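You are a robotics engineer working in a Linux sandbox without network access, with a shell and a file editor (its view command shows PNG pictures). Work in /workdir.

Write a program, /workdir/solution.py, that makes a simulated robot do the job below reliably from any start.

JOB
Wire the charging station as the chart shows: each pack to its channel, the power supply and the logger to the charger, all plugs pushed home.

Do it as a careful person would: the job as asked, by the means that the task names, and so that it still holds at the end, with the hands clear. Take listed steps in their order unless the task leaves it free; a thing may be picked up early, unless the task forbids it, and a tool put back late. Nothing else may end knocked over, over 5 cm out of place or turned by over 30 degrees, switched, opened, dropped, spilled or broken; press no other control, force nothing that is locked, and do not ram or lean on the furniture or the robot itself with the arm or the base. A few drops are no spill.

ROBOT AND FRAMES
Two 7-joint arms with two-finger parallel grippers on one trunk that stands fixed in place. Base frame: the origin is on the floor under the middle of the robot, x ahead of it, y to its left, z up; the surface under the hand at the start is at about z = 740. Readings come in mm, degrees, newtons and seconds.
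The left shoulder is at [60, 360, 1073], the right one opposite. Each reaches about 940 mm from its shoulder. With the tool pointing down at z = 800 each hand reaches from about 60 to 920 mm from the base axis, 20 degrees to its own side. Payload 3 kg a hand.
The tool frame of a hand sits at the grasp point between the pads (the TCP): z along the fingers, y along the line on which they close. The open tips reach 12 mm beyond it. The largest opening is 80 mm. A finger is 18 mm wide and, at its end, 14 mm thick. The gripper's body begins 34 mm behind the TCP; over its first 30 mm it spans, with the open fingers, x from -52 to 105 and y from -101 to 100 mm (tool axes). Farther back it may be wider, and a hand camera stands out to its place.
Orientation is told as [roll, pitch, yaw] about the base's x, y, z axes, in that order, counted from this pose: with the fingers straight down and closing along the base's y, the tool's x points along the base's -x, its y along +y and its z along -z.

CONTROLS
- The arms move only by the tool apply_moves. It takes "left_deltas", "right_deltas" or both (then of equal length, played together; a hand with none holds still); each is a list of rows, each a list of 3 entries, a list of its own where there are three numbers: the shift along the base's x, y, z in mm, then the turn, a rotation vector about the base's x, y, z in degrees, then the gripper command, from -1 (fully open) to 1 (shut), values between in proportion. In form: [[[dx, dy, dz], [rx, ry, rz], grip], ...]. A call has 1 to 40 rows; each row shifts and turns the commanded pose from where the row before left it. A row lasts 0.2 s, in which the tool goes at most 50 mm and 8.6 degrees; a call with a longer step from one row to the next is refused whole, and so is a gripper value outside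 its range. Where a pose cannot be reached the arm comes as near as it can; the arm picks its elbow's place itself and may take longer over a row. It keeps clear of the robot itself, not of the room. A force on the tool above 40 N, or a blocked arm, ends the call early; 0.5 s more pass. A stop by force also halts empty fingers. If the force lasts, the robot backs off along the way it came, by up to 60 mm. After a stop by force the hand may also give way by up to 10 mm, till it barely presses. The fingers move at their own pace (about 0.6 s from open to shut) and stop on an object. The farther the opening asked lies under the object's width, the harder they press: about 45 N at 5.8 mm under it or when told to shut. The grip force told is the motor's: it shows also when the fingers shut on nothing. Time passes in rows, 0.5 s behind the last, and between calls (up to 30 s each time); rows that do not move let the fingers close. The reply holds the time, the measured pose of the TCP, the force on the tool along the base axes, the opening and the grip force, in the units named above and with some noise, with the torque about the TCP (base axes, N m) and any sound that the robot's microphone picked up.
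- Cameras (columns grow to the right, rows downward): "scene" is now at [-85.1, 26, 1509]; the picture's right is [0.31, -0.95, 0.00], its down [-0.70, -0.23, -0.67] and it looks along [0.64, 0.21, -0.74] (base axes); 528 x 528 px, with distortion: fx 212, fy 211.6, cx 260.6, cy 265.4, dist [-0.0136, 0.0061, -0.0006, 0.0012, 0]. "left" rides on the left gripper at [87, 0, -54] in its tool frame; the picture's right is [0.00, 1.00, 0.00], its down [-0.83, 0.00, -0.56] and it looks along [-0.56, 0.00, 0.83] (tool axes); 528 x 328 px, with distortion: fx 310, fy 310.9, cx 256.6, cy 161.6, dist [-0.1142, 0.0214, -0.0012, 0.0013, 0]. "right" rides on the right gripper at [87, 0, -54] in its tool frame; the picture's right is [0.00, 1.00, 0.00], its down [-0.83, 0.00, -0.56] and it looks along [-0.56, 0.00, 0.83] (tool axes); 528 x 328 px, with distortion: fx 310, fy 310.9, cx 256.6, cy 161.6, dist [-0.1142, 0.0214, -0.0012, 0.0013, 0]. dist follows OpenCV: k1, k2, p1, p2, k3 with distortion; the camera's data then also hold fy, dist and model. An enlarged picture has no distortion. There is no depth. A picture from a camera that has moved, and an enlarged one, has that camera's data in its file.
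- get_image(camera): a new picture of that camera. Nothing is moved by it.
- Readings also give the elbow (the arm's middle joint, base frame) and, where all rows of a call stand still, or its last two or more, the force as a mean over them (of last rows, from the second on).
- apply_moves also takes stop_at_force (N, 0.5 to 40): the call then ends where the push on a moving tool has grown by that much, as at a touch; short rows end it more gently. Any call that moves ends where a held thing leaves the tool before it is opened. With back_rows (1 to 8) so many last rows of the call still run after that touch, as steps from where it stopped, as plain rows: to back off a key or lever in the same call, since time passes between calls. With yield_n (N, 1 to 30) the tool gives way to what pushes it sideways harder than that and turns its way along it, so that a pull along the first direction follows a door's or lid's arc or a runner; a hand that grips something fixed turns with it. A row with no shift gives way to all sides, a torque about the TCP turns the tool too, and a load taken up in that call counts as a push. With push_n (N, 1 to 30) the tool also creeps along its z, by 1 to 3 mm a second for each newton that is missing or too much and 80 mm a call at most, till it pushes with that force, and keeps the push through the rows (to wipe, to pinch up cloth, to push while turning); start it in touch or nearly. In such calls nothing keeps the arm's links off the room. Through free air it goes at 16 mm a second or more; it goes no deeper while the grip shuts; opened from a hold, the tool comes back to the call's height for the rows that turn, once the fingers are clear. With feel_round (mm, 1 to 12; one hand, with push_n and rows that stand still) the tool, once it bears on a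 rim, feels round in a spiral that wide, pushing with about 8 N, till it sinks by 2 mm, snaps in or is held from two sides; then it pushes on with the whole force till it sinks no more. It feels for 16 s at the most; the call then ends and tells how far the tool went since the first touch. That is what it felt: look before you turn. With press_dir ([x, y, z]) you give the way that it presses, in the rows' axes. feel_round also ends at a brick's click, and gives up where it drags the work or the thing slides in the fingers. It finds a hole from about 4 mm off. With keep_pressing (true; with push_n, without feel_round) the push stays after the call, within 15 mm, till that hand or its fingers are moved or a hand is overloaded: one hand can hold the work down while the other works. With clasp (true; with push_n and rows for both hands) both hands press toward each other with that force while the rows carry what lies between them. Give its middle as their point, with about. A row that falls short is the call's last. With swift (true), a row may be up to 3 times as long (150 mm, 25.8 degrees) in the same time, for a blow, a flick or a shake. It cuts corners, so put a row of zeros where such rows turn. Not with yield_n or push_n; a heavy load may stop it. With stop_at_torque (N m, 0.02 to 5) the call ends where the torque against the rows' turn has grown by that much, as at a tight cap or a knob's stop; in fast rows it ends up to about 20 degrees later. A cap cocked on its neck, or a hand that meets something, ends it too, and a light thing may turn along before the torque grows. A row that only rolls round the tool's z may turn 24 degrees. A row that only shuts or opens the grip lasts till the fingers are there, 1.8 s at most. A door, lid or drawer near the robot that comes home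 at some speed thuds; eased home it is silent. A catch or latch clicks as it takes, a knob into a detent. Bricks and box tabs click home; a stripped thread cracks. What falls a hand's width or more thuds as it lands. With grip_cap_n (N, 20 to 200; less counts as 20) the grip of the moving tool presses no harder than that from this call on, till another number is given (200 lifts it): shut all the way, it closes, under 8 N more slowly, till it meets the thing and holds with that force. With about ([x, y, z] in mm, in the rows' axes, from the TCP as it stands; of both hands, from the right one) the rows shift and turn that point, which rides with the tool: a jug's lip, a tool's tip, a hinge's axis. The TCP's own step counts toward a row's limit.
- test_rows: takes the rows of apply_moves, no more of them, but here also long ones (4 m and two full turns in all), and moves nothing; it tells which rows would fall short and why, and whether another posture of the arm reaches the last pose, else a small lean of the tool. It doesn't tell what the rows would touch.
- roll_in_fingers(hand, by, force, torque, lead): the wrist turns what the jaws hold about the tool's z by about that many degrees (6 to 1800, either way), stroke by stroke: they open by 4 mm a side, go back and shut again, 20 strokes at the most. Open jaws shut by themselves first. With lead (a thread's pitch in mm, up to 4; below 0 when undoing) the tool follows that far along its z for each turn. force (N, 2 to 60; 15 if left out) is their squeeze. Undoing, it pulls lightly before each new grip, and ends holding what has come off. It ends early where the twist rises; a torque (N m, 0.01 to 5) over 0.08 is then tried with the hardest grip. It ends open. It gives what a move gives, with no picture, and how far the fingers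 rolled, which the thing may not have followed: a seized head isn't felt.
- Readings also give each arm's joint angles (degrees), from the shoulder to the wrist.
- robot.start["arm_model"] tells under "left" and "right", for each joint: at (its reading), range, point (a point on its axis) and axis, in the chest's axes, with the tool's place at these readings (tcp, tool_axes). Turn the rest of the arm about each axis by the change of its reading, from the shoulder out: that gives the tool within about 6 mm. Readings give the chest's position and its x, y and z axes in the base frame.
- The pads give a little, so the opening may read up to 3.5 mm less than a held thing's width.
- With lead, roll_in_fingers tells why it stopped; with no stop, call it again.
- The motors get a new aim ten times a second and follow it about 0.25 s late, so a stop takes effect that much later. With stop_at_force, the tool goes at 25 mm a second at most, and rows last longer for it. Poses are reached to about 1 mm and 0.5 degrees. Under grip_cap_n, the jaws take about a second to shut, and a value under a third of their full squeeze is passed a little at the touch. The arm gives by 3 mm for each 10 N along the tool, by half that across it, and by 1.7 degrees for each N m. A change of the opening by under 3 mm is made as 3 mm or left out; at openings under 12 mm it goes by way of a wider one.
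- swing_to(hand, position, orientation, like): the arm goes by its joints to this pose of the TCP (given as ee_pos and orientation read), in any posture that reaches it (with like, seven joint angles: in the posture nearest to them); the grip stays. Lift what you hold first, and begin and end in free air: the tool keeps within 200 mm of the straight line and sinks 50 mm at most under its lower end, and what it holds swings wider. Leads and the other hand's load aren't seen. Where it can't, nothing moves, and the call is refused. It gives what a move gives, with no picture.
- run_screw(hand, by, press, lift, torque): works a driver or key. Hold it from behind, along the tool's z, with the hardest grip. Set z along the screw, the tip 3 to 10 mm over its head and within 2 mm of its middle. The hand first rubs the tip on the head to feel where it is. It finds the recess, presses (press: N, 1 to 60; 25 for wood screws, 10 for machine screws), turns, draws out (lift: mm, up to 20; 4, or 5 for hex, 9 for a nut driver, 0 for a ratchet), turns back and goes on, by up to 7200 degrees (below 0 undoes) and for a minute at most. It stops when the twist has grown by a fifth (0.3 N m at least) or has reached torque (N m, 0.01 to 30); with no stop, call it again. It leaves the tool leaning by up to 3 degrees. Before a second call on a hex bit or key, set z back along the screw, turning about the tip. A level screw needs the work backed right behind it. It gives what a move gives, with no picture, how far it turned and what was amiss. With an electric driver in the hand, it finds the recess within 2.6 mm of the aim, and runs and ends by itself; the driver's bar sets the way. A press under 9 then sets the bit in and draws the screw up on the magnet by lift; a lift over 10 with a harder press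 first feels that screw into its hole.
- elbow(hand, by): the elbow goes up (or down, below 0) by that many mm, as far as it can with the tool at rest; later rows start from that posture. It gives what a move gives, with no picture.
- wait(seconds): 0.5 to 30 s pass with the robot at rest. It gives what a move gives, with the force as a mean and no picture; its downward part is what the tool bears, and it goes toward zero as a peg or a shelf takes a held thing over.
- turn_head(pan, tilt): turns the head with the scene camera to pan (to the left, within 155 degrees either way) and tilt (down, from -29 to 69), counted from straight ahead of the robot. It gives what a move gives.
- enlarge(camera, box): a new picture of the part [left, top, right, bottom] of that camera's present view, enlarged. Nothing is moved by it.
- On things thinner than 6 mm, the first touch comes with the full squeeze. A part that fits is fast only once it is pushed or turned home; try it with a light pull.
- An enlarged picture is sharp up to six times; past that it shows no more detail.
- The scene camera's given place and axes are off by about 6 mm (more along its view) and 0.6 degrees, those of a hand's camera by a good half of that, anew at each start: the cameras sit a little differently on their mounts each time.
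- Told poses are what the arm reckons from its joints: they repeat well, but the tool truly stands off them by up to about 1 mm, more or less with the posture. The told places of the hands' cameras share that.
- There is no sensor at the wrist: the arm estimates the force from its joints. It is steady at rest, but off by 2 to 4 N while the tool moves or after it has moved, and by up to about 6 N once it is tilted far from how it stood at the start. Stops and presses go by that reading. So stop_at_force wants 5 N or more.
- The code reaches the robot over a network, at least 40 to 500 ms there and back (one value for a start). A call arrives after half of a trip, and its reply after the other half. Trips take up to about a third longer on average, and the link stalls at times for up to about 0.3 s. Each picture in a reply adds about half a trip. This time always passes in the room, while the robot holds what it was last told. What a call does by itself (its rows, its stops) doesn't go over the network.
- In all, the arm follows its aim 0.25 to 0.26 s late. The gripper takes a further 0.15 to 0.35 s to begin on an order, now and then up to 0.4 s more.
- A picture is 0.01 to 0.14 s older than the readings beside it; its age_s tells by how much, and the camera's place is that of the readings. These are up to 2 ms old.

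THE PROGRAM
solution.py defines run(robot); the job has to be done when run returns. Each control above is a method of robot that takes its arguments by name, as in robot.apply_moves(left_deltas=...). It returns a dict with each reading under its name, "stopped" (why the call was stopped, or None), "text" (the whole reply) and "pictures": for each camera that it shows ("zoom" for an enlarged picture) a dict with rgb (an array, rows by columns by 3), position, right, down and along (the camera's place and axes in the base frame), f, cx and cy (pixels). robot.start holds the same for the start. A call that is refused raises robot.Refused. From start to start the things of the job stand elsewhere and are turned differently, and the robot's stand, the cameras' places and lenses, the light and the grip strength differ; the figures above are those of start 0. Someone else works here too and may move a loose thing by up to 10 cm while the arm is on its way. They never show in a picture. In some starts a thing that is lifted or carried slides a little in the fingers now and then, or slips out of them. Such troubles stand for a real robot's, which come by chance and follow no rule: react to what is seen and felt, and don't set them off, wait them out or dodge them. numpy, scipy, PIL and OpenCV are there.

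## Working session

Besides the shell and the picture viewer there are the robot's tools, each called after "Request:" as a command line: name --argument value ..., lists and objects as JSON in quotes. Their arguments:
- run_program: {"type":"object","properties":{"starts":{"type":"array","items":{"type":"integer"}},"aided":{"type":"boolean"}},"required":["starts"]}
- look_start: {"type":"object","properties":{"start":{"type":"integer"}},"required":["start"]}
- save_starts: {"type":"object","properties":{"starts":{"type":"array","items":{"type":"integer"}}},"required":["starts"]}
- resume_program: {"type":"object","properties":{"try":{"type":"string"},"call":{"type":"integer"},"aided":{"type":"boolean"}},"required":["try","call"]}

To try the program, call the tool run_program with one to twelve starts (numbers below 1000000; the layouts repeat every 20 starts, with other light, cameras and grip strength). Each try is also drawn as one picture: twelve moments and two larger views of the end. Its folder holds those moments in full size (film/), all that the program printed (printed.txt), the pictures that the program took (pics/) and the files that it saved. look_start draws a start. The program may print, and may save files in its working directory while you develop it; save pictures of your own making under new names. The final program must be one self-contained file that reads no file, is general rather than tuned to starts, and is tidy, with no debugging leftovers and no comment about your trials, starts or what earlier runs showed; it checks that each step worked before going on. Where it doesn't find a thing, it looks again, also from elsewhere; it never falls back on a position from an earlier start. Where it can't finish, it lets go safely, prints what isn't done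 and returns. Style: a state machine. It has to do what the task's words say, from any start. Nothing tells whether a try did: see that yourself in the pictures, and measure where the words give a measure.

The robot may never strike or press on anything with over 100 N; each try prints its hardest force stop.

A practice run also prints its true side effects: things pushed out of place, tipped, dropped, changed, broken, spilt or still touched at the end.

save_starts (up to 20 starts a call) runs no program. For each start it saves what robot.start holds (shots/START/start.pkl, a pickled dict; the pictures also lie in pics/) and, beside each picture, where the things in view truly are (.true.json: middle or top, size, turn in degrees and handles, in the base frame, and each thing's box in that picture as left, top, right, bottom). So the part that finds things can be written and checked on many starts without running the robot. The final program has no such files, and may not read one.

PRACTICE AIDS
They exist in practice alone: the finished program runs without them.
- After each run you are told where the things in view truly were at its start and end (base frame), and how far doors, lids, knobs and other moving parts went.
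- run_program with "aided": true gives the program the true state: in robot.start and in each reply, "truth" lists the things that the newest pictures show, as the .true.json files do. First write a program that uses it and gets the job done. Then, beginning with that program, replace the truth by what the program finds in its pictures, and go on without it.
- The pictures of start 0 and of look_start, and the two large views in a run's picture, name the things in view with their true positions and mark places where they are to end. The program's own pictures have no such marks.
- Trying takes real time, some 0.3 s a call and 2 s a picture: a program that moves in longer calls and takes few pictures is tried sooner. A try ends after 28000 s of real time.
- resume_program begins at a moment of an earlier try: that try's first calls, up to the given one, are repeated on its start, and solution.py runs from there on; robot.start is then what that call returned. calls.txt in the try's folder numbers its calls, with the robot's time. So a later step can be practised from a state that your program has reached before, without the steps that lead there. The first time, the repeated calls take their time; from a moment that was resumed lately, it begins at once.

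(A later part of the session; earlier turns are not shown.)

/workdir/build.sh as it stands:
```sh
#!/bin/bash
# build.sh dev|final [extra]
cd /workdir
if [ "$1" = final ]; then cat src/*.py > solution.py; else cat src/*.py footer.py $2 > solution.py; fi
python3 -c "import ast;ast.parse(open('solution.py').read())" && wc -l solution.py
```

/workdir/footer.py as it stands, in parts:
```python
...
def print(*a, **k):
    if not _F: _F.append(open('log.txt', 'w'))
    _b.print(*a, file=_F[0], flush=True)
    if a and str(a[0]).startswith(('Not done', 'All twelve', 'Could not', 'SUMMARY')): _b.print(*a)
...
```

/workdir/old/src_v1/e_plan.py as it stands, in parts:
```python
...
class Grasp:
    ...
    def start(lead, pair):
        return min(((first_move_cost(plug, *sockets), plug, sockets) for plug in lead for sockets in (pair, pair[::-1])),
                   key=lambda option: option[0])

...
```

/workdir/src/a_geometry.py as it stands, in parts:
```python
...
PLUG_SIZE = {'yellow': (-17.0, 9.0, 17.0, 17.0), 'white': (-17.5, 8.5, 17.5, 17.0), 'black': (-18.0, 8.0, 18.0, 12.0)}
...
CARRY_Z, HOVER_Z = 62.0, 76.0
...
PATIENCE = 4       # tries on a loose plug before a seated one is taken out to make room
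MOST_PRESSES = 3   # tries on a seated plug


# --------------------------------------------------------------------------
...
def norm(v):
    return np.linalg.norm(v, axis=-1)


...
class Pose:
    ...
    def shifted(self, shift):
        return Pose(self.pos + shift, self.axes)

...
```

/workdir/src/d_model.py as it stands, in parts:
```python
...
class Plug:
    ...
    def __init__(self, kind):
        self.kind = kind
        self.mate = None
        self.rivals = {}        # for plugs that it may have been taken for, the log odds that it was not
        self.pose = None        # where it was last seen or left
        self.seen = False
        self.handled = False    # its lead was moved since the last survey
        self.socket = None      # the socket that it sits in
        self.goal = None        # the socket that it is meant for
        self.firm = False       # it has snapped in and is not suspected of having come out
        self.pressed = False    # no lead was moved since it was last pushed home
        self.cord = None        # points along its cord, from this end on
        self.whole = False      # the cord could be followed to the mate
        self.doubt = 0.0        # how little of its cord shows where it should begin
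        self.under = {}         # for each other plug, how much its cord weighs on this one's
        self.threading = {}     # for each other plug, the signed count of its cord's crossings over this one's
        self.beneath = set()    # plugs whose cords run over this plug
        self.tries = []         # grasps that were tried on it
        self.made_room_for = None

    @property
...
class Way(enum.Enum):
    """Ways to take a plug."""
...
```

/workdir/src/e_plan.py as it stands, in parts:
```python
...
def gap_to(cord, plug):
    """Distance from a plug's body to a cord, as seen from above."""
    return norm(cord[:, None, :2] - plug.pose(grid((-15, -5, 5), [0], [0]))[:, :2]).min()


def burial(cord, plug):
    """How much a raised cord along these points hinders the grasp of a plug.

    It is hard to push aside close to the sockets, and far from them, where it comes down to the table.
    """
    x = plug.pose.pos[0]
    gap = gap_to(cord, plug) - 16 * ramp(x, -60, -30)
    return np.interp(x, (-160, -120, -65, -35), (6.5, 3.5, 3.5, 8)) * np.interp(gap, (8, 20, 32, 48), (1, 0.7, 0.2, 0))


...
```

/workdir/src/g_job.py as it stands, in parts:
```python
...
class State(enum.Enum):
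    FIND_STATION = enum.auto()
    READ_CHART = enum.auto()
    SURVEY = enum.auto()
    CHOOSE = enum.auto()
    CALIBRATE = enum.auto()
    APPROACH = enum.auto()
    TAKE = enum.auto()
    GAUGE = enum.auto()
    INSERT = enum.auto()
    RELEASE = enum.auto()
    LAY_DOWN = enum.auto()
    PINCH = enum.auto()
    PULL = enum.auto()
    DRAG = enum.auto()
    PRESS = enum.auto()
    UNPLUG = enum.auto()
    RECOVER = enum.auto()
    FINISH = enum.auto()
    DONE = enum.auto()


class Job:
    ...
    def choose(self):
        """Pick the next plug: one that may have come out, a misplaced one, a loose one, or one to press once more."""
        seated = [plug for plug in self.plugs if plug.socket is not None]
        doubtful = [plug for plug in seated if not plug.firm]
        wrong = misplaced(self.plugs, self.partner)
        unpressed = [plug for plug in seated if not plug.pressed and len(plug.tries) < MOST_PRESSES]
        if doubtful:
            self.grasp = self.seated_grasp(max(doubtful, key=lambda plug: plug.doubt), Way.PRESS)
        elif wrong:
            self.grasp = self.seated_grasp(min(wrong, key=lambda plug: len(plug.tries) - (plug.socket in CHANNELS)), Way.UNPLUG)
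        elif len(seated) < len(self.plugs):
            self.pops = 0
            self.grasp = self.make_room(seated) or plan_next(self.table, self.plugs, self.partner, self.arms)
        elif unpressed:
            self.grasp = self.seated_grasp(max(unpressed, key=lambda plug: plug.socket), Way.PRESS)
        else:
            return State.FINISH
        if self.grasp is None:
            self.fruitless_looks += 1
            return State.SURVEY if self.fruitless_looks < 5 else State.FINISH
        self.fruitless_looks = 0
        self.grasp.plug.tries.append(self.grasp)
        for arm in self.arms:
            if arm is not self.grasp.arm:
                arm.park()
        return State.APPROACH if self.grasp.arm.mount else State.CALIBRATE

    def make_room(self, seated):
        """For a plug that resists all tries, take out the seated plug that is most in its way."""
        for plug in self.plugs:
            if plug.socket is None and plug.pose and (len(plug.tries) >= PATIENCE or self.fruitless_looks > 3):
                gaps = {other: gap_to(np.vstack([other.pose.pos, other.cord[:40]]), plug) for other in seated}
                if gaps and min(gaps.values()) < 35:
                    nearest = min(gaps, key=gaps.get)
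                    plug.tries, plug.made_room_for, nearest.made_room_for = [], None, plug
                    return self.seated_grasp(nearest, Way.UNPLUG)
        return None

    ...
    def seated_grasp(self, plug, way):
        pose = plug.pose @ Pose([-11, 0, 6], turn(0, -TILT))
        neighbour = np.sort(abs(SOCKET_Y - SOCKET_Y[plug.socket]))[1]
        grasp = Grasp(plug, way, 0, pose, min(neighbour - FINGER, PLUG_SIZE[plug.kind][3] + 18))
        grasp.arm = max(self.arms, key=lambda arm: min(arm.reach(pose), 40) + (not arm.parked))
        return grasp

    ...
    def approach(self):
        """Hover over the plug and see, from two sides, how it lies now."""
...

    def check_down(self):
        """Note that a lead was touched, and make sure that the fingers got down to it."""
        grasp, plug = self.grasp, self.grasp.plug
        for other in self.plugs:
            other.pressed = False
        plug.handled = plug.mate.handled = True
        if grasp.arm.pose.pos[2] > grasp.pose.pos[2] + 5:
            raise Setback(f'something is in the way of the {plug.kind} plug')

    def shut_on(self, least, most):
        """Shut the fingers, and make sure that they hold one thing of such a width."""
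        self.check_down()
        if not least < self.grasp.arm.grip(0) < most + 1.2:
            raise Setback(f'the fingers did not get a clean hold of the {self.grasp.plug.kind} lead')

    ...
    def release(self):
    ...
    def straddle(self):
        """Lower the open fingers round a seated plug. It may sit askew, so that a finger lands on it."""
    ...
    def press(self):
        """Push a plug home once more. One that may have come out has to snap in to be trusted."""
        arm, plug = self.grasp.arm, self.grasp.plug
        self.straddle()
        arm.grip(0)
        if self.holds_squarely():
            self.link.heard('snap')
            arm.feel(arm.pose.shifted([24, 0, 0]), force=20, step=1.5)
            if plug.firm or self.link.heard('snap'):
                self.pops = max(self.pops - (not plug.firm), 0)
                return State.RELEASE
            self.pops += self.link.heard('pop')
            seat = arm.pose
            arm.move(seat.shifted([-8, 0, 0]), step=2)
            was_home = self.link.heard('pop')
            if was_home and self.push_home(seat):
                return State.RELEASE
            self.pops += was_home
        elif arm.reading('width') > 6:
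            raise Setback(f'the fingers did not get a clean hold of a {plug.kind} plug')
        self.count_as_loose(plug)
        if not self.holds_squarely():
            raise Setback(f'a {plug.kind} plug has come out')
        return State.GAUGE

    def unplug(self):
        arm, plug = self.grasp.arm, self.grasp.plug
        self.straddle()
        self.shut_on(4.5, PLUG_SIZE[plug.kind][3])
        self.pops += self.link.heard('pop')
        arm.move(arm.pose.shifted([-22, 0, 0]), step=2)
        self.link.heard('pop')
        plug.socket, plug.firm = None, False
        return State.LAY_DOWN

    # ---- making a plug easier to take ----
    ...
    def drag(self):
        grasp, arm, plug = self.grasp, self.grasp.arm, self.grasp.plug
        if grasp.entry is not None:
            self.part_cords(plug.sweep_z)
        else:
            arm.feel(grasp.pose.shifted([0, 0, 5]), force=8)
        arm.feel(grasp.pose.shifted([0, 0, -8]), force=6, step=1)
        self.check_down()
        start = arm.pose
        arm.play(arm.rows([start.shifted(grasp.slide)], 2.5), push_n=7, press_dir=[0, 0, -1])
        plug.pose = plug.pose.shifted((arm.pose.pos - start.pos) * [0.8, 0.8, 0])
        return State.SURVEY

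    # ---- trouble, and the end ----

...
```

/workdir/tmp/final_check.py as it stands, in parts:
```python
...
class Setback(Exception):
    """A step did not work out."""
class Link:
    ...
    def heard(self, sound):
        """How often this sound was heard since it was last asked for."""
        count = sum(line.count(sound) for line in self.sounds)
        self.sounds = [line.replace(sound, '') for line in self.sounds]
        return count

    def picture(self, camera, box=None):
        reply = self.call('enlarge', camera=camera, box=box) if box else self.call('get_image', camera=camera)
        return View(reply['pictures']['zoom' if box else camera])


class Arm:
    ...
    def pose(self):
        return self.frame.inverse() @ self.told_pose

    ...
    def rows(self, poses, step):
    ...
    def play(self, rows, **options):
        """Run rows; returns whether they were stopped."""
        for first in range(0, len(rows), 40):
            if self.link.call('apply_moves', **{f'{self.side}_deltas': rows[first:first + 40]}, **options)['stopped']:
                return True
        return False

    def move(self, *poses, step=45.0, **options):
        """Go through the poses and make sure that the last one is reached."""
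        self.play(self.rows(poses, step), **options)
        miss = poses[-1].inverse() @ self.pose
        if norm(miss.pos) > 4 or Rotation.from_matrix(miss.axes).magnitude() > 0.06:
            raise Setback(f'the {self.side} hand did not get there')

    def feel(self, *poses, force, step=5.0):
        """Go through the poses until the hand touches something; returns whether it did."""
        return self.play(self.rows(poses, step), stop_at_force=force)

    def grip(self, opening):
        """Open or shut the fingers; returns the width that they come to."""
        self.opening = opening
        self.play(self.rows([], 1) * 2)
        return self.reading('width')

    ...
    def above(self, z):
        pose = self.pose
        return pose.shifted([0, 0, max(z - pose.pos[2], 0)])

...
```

View /workdir/tmp/m.png

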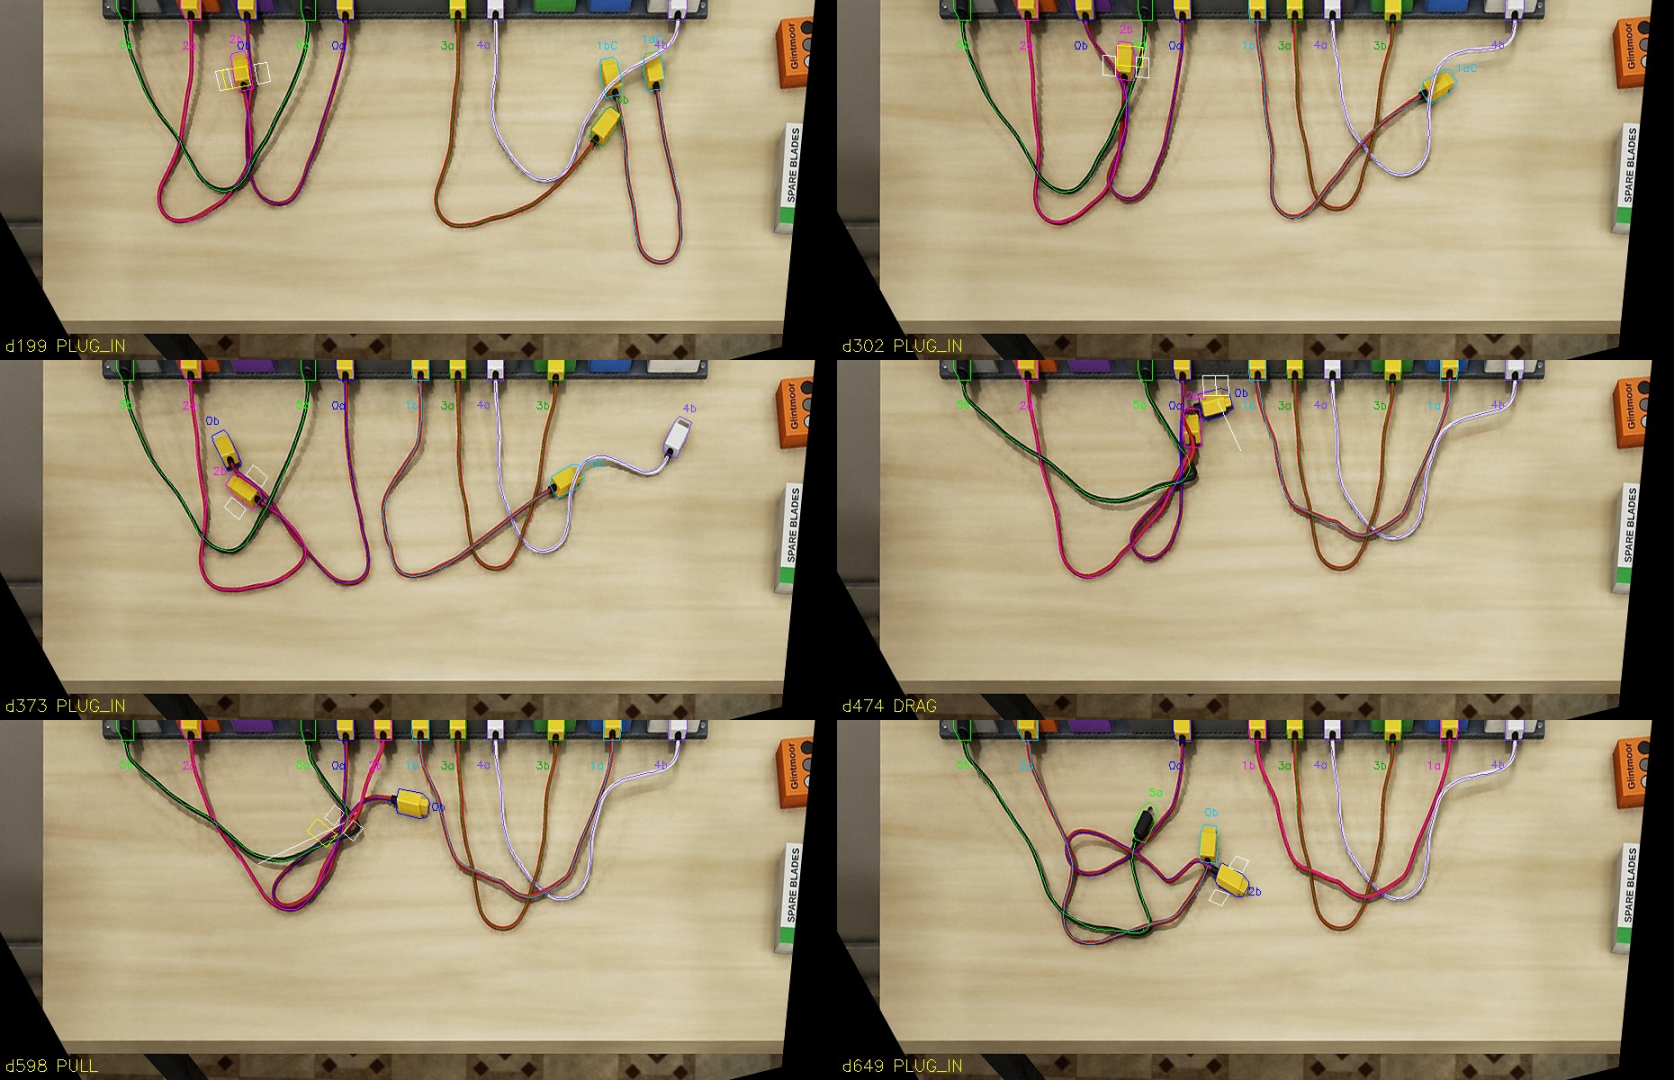

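```bash
cd /workdir && python3 - <<'E'
def sub(p, old, new):
    s=open(p).read(); assert s.count(old)==1, (p, old, s.count(old)); open(p,'w').write(s.replace(old,new))
sub('src/g_job.py', """                gaps = {other: gap_to(np.vstack([other.pose.pos, other.cord[:40]]), plug) for other in seated}
                if gaps and min(gaps.values()) < 35:
                    nearest = min(gaps, key=gaps.get)
""", """                nearest = most_in_the_way(self.plugs, plug)
                if nearest:
""")
sub('src/g_job.py', "    def make_room(self, seated):", "    def make_room(self):")
sub('src/g_job.py', "self.make_room(seated) or", "self.make_room() or")
sub('src/e_plan.py', '''def burial(cord, plug):''', '''def most_in_the_way(plugs, plug):
    """The seated plug whose cord comes nearest to a loose plug, or None.

    Where taking one out has not helped, it is another's turn, and nearness to the last grasp counts too.
    """
    in_vain = [other for other in plugs if other.made_room_for is plug]
    places = [grasp.pose.pos for grasp in plug.tries[-1:] if in_vain]
    gaps = {}
    for other in plugs:
        if other.socket is not None:
            cord = np.vstack([other.pose.pos, other.cord[:40]])
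            gap = min([gap_to(cord, plug)] + [norm((cord - place)[:, :2]).min() for place in places])
            if gap < 35:
                gaps[other] = gap + 35 * (other in in_vain)
    return min(gaps, key=gaps.get, default=None)


def burial(cord, plug):''')
sub('src/g_job.py', "    UNPLUG = enum.auto()\n", "    RESEAT = enum.auto()\n    UNPLUG = enum.auto()\n")
sub('src/g_job.py', """            arm.feel(arm.pose.shifted([24, 0, 0]), force=20, step=1.5)
            if plug.firm or self.link.heard('snap'):
""", """            start = arm.pose
            arm.feel(start.shifted([24, 0, 0]), force=26, step=1.0)
            if plug.firm and arm.pose.pos[0] > start.pos[0] + 1.3 and plug.reseats < MOST_RESEATS:
                return State.RESEAT
            if plug.firm or self.link.heard('snap'):
""")
sub('src/g_job.py', '''    def unplug(self):
        arm, plug = self.grasp.arm, self.grasp.plug
        self.straddle()
        self.shut_on(4.5, PLUG_SIZE[plug.kind][3])
        self.pops += self.link.heard('pop')
        arm.move(arm.pose.shifted([-22, 0, 0]), step=2)
        self.link.heard('pop')
        plug.socket, plug.firm = None, False
        return State.LAY_DOWN
''', '''    def draw_out(self):
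        arm, plug = self.grasp.arm, self.grasp.plug
        self.pops += self.link.heard('pop')
        arm.move(arm.pose.shifted([-22, 0, 0]), step=2)
        self.link.heard('pop')
        plug.socket, plug.firm = None, False

    def reseat(self):
        """A plug that gave way to the press had been dragged at and may be wedged askew: plug it in afresh."""
        self.grasp.plug.reseats += 1
        self.note_handling()
        self.draw_out()
        return State.GAUGE

    def unplug(self):
        self.straddle()
        self.shut_on(4.5, PLUG_SIZE[self.grasp.plug.kind][3])
        self.draw_out()
        return State.LAY_DOWN
''')
sub('src/g_job.py', '''    def check_down(self):
        """Note that a lead was touched, and make sure that the fingers got down to it."""
        grasp, plug = self.grasp, self.grasp.plug
        for other in self.plugs:
            other.pressed = False
        plug.handled = plug.mate.handled = True
        if grasp.arm.pose.pos[2] > grasp.pose.pos[2] + 5:
            raise Setback(f'something is in the way of the {plug.kind} plug')
''', '''    def note_handling(self):
        """A lead that is moved may drag at any plug, so all of them are to be pressed once more."""
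        for plug in self.plugs:
            plug.pressed = False
        self.grasp.plug.handled = self.grasp.plug.mate.handled = True

    def check_down(self):
        """Make sure that the fingers got down to the lead."""
        self.note_handling()
        if self.grasp.arm.pose.pos[2] > self.grasp.pose.pos[2] + 5:
            raise Setback(f'something is in the way of the {self.grasp.plug.kind} plug')
''')
sub('src/a_geometry.py', "MOST_PRESSES = 3   # tries on a seated plug\n", "MOST_PRESSES = 3   # tries on a seated plug\nMOST_RESEATS = 2   # times that a plug which gives way to a press is plugged in afresh\n")
sub('src/d_model.py', "        self.made_room_for = None\n", "        self.reseats = 0\n        self.made_room_for = None\n")
E
cat > x_seat.py <<'E'

def _EXTRA(job):
    state = State.FIND_STATION
    done = set()
    def steps(state, until):
        while not until(state):
            try: state = getattr(job, state.name.lower())()
            except Setback as e:
                print('SETBACK', e); state = State.RECOVER
        return state
    def truth(tag, arm, plug):
        g = job.seated_grasp(plug, Way.PRESS)
        arm.move(arm.above(HOVER_Z), g.pose.shifted([0, 0, HOVER_Z - g.pose.pos[2]]))
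        job.link.picture(arm.side)
        want = arm.frame(plug.pose.pos)
        T = sorted((t for t in job.link.robot.truth if 'plug' in t['name']), key=lambda t: norm(np.array(t['centre']) - want))
        print('TRUTH', plug.kind, tag, {k: v for k, v in T[0].items() if k not in ('box', 'name', 'size')} if T else None, job.link.sounds[-1:], job.pops)
    for _ in range(6):
        state = steps(state, lambda s: s is State.RELEASE); state = job.release()
        plug, arm = job.grasp.plug, job.grasp.arm
        if plug.kind in done and plug.kind != 'yellow': continue
        done.add(plug.kind)
        job.grasp = job.seated_grasp(plug, Way.PRESS); job.grasp.arm = arm
        job.approach(); job.straddle(); arm.grip(0); p = arm.pose
        d = {'yellow': 6, 'white': 4.2, 'black': 4.2}[plug.kind]
        arm.play(arm.rows([p.shifted([-d, 0, 0]), p.shifted([-d + 1, 0, -11 if plug.kind == 'yellow' else -5])], 1))
        arm.grip(25); arm.play(arm.rows([arm.pose.shifted([-2, 0, 25])], 45)); truth('levered', arm, plug)
        job.grasp = job.seated_grasp(plug, Way.PRESS); job.grasp.arm = arm
        state = steps(State.APPROACH, lambda s: s in (State.SURVEY, State.CHOOSE))
        if plug.socket is not None: truth('after', arm, plug)
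        state = State.SURVEY
E
./build.sh dev x_seat.py
```

```text
2264 solution.py
```

Request:
run_program --starts '[0,21,25,23]' --aided true

```text
start 0: the program ran to its end; ended at 529 s after 285 calls; force stops 0; side effects: none; picture: runs/033_start0/film.png
truly, at the start (base frame, mm): black power lead middle [603.0, 141.0, 743.0]; black power plug middle [709.0, 198.0, 746.0], turned -67.0 degrees; black power plug middle [728.0, 154.0, 746.0], turned -67.0 degrees; red charging lead middle [580.0, 466.0, 743.0]; yellow charging plug middle [687.0, 526.0, 746.0], turned -72.0 degrees; yellow charging plug middle [702.0, 480.0, 746.0], turned -72.0 degrees; red charging lead middle [608.0, 318.0, 743.0]; yellow charging plug middle [690.0, 409.0, 746.0], turned -53.0 degrees; yellow charging plug middle [719.0, 371.0, 746.0], turned -53.0 degrees; red charging lead middle [532.0, 33.0, 743.0]; yellow charging plug middle [655.0, 35.0, 746.0], turned -99.0 degrees; yellow charging plug middle [646.0, -12.0, 746.0], turned -98.0 degrees; red charging lead middle [600.0, -62.0, 743.0]; yellow charging plug middle [719.0, -33.0, 746.0], turned -88.0 degrees; yellow charging plug middle [721.0, -81.0, 746.0], turned -88.0 degrees; white data lead middle [569.0, 64.0, 744.0]
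truly, at the end (base frame, mm): black power lead middle [631.0, 378.0, 756.0]; red charging lead middle [578.0, 471.0, 743.0]; red charging lead middle [623.0, 286.0, 755.0]; yellow charging plug middle [741.0, 235.0, 772.0], turned -90.0 degrees; red charging lead middle [624.0, 55.0, 755.0]; yellow charging plug middle [741.0, 115.0, 772.0], turned -90.0 degrees; yellow charging plug middle [741.0, 10.0, 772.0], turned -90.0 degrees; red charging lead middle [600.0, -61.0, 743.0]; yellow charging plug middle [720.0, -33.0, 746.0], turned -92.0 degrees; yellow charging plug middle [721.0, -81.0, 746.0], turned -88.0 degrees; white data lead middle [568.0, 62.0, 744.0]; white data plug middle [670.0, 128.0, 746.0], turned -68.0 degrees; white data plug middle [681.0, 106.0, 746.0], turned -55.0 degrees; wiring chart middle [931.0, 151.0, 911.0], turned -93.0 degrees; teal mailer left front ear middle [487.0, -431.0, 741.0], turned to -0.0 degrees (shut 90.0, open 0.0); teal mailer left outer wall middle [569.0, -422.0, 741.0], turned to -0.0 degrees (shut 90.0, open 0.0)
truly, parts that move: teal mailer left front ear turns from 90 (shut) to 0 (open) degrees: -0 at the start, -0 to -0 on the way, -0 at the end; teal mailer left outer wall turns from 90 (shut) to 0 (open) degrees: -0 at the start, -0 to -0 on the way, -0 at the end

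start 21: the program ran to its end; ended at 534 s after 252 calls; force stops 0; side effects: none; picture: runs/033_start21/film.png
truly, at the start (base frame, mm): black power lead middle [603.0, 318.0, 745.0]; black power plug middle [722.0, 286.0, 746.0], turned -116.0 degrees; black power plug middle [699.0, 241.0, 746.0], turned -118.0 degrees; red charging lead middle [543.0, 492.0, 743.0]; yellow charging plug middle [666.0, 485.0, 746.0], turned -104.0 degrees; yellow charging plug middle [654.0, 438.0, 746.0], turned -104.0 degrees; red charging lead middle [643.0, 313.0, 743.0]; yellow charging plug middle [749.0, 375.0, 746.0], turned -71.0 degrees; yellow charging plug middle [764.0, 330.0, 746.0], turned -70.0 degrees; red charging lead middle [584.0, 32.0, 743.0]; yellow charging plug middle [706.0, 28.0, 746.0], turned -103.0 degrees; yellow charging plug middle [696.0, -19.0, 746.0], turned -103.0 degrees; red charging lead middle [615.0, -128.0, 743.0]; yellow charging plug middle [731.0, -90.0, 746.0], turned -83.0 degrees; yellow charging plug middle [737.0, -137.0, 746.0], turned -83.0 degrees; white data lead middle [657.0, 144.0, 743.0]
truly, at the end (base frame, mm): black power lead middle [668.0, 317.0, 750.0]; black power plug middle [756.0, 273.0, 747.0], turned -141.0 degrees; black power plug middle [792.0, 275.0, 772.0], turned -90.0 degrees; red charging lead middle [543.0, 492.0, 743.0]; yellow charging plug middle [666.0, 485.0, 746.0], turned -104.0 degrees; yellow charging plug middle [654.0, 438.0, 746.0], turned -104.0 degrees; red charging lead middle [671.0, 342.0, 750.0]; yellow charging plug middle [791.0, 400.0, 772.0], turned -90.0 degrees; yellow charging plug middle [782.0, 325.0, 746.0], turned -72.0 degrees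; red charging lead middle [685.0, 40.0, 757.0]; yellow charging plug middle [791.0, 155.0, 772.0], turned -90.0 degrees; yellow charging plug middle [791.0, -49.0, 772.0], turned -90.0 degrees; red charging lead middle [615.0, -128.0, 743.0]; yellow charging plug middle [731.0, -90.0, 746.0], turned -83.0 degrees; yellow charging plug middle [737.0, -137.0, 746.0], turned -83.0 degrees; white data lead middle [685.0, -1.0, 757.0]
truly, parts that move: teal mailer left front ear turns from 90 (shut) to 0 (open) degrees: -0 at the start, -0 to -0 on the way, -0 at the end; teal mailer front wall turns from 90 (shut) to 0 (open) degrees: 0 at the start, 0 to 0 on the way, 0 at the end; teal mailer left outer wall turns from 90 (shut) to 0 (open) degrees: -0 at the start, -0 to -0 on the way, -0 at the end; teal mailer left inner wall turns from 90 (shut) to 0 (open) degrees: 0 at the start, 0 to 0 on the way, 0 at the end

start 25: the program ran to its end; ended at 512 s after 257 calls; force stops 0; side effects: none; picture: runs/033_start25/film.png
truly, at the start (base frame, mm): black power lead middle [366.0, 95.0, 743.0]; black power plug middle [486.0, 126.0, 746.0], turned -89.0 degrees; black power plug middle [487.0, 81.0, 746.0], turned -88.0 degrees; red charging lead middle [364.0, 317.0, 743.0]; yellow charging plug middle [458.0, 397.0, 746.0], turned -61.0 degrees; yellow charging plug middle [481.0, 355.0, 746.0], turned -61.0 degrees; red charging lead middle [458.0, 200.0, 743.0]; yellow charging plug middle [560.0, 268.0, 746.0], turned -67.0 degrees; yellow charging plug middle [578.0, 224.0, 746.0], turned -67.0 degrees; red charging lead middle [358.0, -22.0, 743.0]; yellow charging plug middle [481.0, -25.0, 746.0], turned -102.0 degrees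; yellow charging plug middle [471.0, -71.0, 746.0], turned -102.0 degrees; red charging lead middle [455.0, -119.0, 743.0]; yellow charging plug middle [577.0, -132.0, 746.0], turned -107.0 degrees; yellow charging plug middle [562.0, -178.0, 746.0], turned -107.0 degrees; white data lead middle [449.0, 76.0, 743.0]
truly, at the end (base frame, mm): black power lead middle [370.0, 83.0, 743.0]; black power plug middle [486.0, 126.0, 746.0], turned -89.0 degrees; red charging lead middle [482.0, 247.0, 757.0]; yellow charging plug middle [591.0, 350.0, 772.0], turned -90.0 degrees; yellow charging plug middle [591.0, 145.0, 772.0], turned -90.0 degrees; red charging lead middle [473.0, 238.0, 754.0]; yellow charging plug middle [591.0, 290.0, 772.0], turned -90.0 degrees; yellow charging plug middle [591.0, 185.0, 771.0], turned -90.0 degrees; red charging lead middle [358.0, -22.0, 743.0]; yellow charging plug middle [481.0, -25.0, 746.0], turned -102.0 degrees; yellow charging plug middle [471.0, -71.0, 746.0], turned -102.0 degrees; red charging lead middle [454.0, -121.0, 743.0]; yellow charging plug middle [577.0, -132.0, 746.0], turned -107.0 degrees; yellow charging plug middle [562.0, -178.0, 746.0], turned -107.0 degrees; white data lead middle [481.0, -73.0, 757.0]; white data plug middle [591.0, 25.0, 772.0], turned -90.0 degrees

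start 23: the program ran to its end; ended at 471 s after 257 calls; force stops 0; side effects: none; picture: runs/033_start23/film.png
truly, at the start (base frame, mm): black power lead middle [589.0, 189.0, 743.0]; black power plug middle [701.0, 244.0, 746.0], turned -80.0 degrees; black power plug middle [709.0, 197.0, 746.0], turned -80.0 degrees; red charging lead middle [527.0, 465.0, 743.0]; yellow charging plug middle [649.0, 448.0, 746.0], turned -109.0 degrees; yellow charging plug middle [633.0, 403.0, 746.0], turned -109.0 degrees; red charging lead middle [502.0, 262.0, 743.0]; yellow charging plug middle [624.0, 280.0, 746.0], turned -93.0 degrees; yellow charging plug middle [621.0, 232.0, 746.0], turned -93.0 degrees; red charging lead middle [489.0, -50.0, 743.0]; yellow charging plug middle [604.0, -8.0, 746.0], turned -81.0 degrees; yellow charging plug middle [611.0, -55.0, 746.0], turned -81.0 degrees; red charging lead middle [587.0, -102.0, 743.0]; yellow charging plug middle [713.0, -107.0, 746.0], turned -119.0 degrees; yellow charging plug middle [689.0, -149.0, 746.0], turned -119.0 degrees; white data lead middle [520.0, 73.0, 743.0]
truly, at the end (base frame, mm): black power lead middle [637.0, 310.0, 755.0]; black power plug middle [742.0, 225.0, 772.0], turned -90.0 degrees; red charging lead middle [604.0, 282.0, 750.0]; yellow charging plug middle [651.0, 446.0, 746.0], turned -35.0 degrees; yellow charging plug middle [741.0, 185.0, 772.0], turned -90.0 degrees; red charging lead middle [635.0, 261.0, 756.0]; yellow charging plug middle [741.0, 145.0, 772.0], turned -90.0 degrees; red charging lead middle [489.0, -50.0, 743.0]; yellow charging plug middle [604.0, -8.0, 746.0], turned -81.0 degrees; yellow charging plug middle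 [611.0, -55.0, 746.0], turned -81.0 degrees; red charging lead middle [587.0, -102.0, 743.0]; yellow charging plug middle [713.0, -107.0, 746.0], turned -119.0 degrees; yellow charging plug middle [689.0, -149.0, 746.0], turned -119.0 degrees; white data lead middle [520.0, 73.0, 743.0]; white data plug middle [641.0, 97.0, 746.0], turned -90.0 degrees; white data plug middle [641.0, 49.0, 746.0], turned -90.0 degrees
```

```bash
cd /workdir && for s in 0 21 25 23; do echo == $s; grep -h "TRUTH\|^RESEAT\|SETBACK\|FAILED\|^LAY_DOWN" runs/033_start$s/log.txt | sed -E "s/'foot_top_z.*\]\}//; s/'(centre|yaw|tilt)'://g" | cut -c1-120; done
```

```text
== 0
TRUTH yellow levered { [737.0, 235.0, 770.0],  -90.0,  96,  ['heard: '] 0
RESEAT @c73
TRUTH yellow after { [741.0, 235.0, 772.0],  -90.0,  90,  ['heard: '] 0
TRUTH yellow levered { [738.0, 340.0, 771.0],  -90.0,  94,  ['heard: '] 0
RESEAT @c112
TRUTH yellow after { [741.0, 340.0, 772.0],  -90.0,  91,  ['heard: '] 0
TRUTH black levered { [741.0, 470.0, 772.0],  -90.0,  92,  ['heard: '] 0
RESEAT @c151
TRUTH black after { [742.0, 470.0, 772.0],  -90.0,  91,  ['heard: '] 0
TRUTH yellow levered { [737.0, 10.0, 772.0],  -90.0,  90,  ['heard: '] 0
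RESEAT @c207
TRUTH yellow after { [741.0, 10.0, 772.0],  -90.0,  91,  ['heard: '] 0
LAY_DOWN @c242
TRUTH yellow levered { [738.0, 115.0, 771.0],  -89.0,  92,  ['heard: '] 0
RESEAT @c276
TRUTH yellow after { [741.0, 115.0, 772.0],  -90.0,  91,  ['heard: '] 0
== 21
TRUTH yellow levered { [787.0, -50.0, 771.0],  -90.0,  93,  ['heard: '] 0
RESEAT @c73
TRUTH yellow after { [791.0, -49.0, 772.0],  -90.0,  91,  ['heard: '] 0
TRUTH white levered { [789.0, -120.0, 772.0],  -90.0,  91,  ['heard: '] 0
RESEAT @c112
TRUTH white after { [792.0, -119.0, 772.0],  -90.0,  90,  ['heard: '] 0
TRUTH yellow levered { [788.0, 154.0, 771.0],  -88.0,  93,  ['heard: '] 0
RESEAT @c170
TRUTH yellow after { [791.0, 155.0, 772.0],  -90.0,  90,  ['heard: '] 0
TRUTH yellow levered { [787.0, 400.0, 771.0],  -90.0,  94,  ['heard: '] 0
RESEAT @c209
TRUTH yellow after { [791.0, 400.0, 772.0],  -90.0,  91,  ['heard: '] 0
TRUTH black levered { [791.0, 275.0, 772.0],  -89.0,  91,  ['heard: '] 0
TRUTH black after { [792.0, 275.0, 772.0],  -90.0,  91,  ['heard: '] 0
== 25
TRUTH white levered { [562.0, -178.0, 746.0],  -107.0,  90,  ['heard: '] 0
TRUTH white after { [562.0, -178.0, 746.0],  -107.0,  90,  ['heard: '] 0
TRUTH yellow levered { [588.0, 290.0, 770.0],  -90.0,  96,  ['heard: '] 0
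RESEAT @c128
TRUTH yellow after { [591.0, 290.0, 772.0],  -90.0,  91,  ['heard: '] 0
TRUTH yellow levered { [588.0, 185.0, 770.0],  -90.0,  96,  ['heard: '] 0
RESEAT @c169
TRUTH yellow after { [591.0, 185.0, 771.0],  -90.0,  94,  ['heard: '] 0
TRUTH yellow levered { [589.0, 145.0, 770.0],  -90.0,  97,  ['heard: '] 0
RESEAT @c208
TRUTH yellow after { [591.0, 145.0, 772.0],  -90.0,  91,  ['heard: '] 0
TRUTH yellow levered { [588.0, 350.0, 770.0],  -90.0,  96,  ['heard: '] 0
RESEAT @c248
TRUTH yellow after { [591.0, 350.0, 772.0],  -90.0,  91,  ['heard: '] 0
== 23
TRUTH yellow levered { [728.0, 346.0, 746.0],  -101.0,  90,  ['heard: pop'] 0
SETBACK a yellow plug has come out
TRUTH yellow levered { [738.0, 350.0, 771.0],  -90.0,  93,  ['heard: '] 0
RESEAT @c106
TRUTH yellow after { [741.0, 350.0, 772.0],  -90.0,  90,  ['heard: '] 0
TRUTH yellow levered { [738.0, 145.0, 772.0],  -90.0,  91,  ['heard: '] 0
RESEAT @c145
TRUTH yellow after { [741.0, 145.0, 772.0],  -90.0,  89,  ['heard: '] 0
TRUTH black levered { [741.0, 420.0, 771.0],  -90.0,  93,  ['heard: '] 0
TRUTH black after { [742.0, 420.0, 772.0],  -90.0,  92,  ['heard: '] 0
TRUTH yellow levered { [737.0, 185.0, 771.0],  -90.0,  92,  ['heard: '] 0
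RESEAT @c248
TRUTH yellow after { [741.0, 185.0, 772.0],  -90.0,  90,  ['heard: '] 0
```

```bash
cd /workdir && cat build.sh && ./build.sh dev && wc -l solution.py src/* && ls runs | tail -20
```

```text
#!/bin/bash
# build.sh dev|final [extra]
cd /workdir
if [ "$1" = final ]; then cat src/*.py > solution.py; else cat src/*.py footer.py $2 > solution.py; fi
python3 -c "import ast;ast.parse(open('solution.py').read())" && wc -l solution.py
2233 solution.py
  2233 solution.py
   211 src/a_geometry.py
   148 src/b_station.py
   304 src/c_leads.py
   309 src/d_model.py
   475 src/e_plan.py
   135 src/f_robot.py
   534 src/g_job.py
  4349 total
030_start119
030_start120
030_start121
030_start122
030_start123
030_start130
030_start133
030_start135
030_start138
030_start149
030_start167
031_start0
031_start21
032_start0
032_start21
032_start25
033_start0
033_start21
033_start23
033_start25
```

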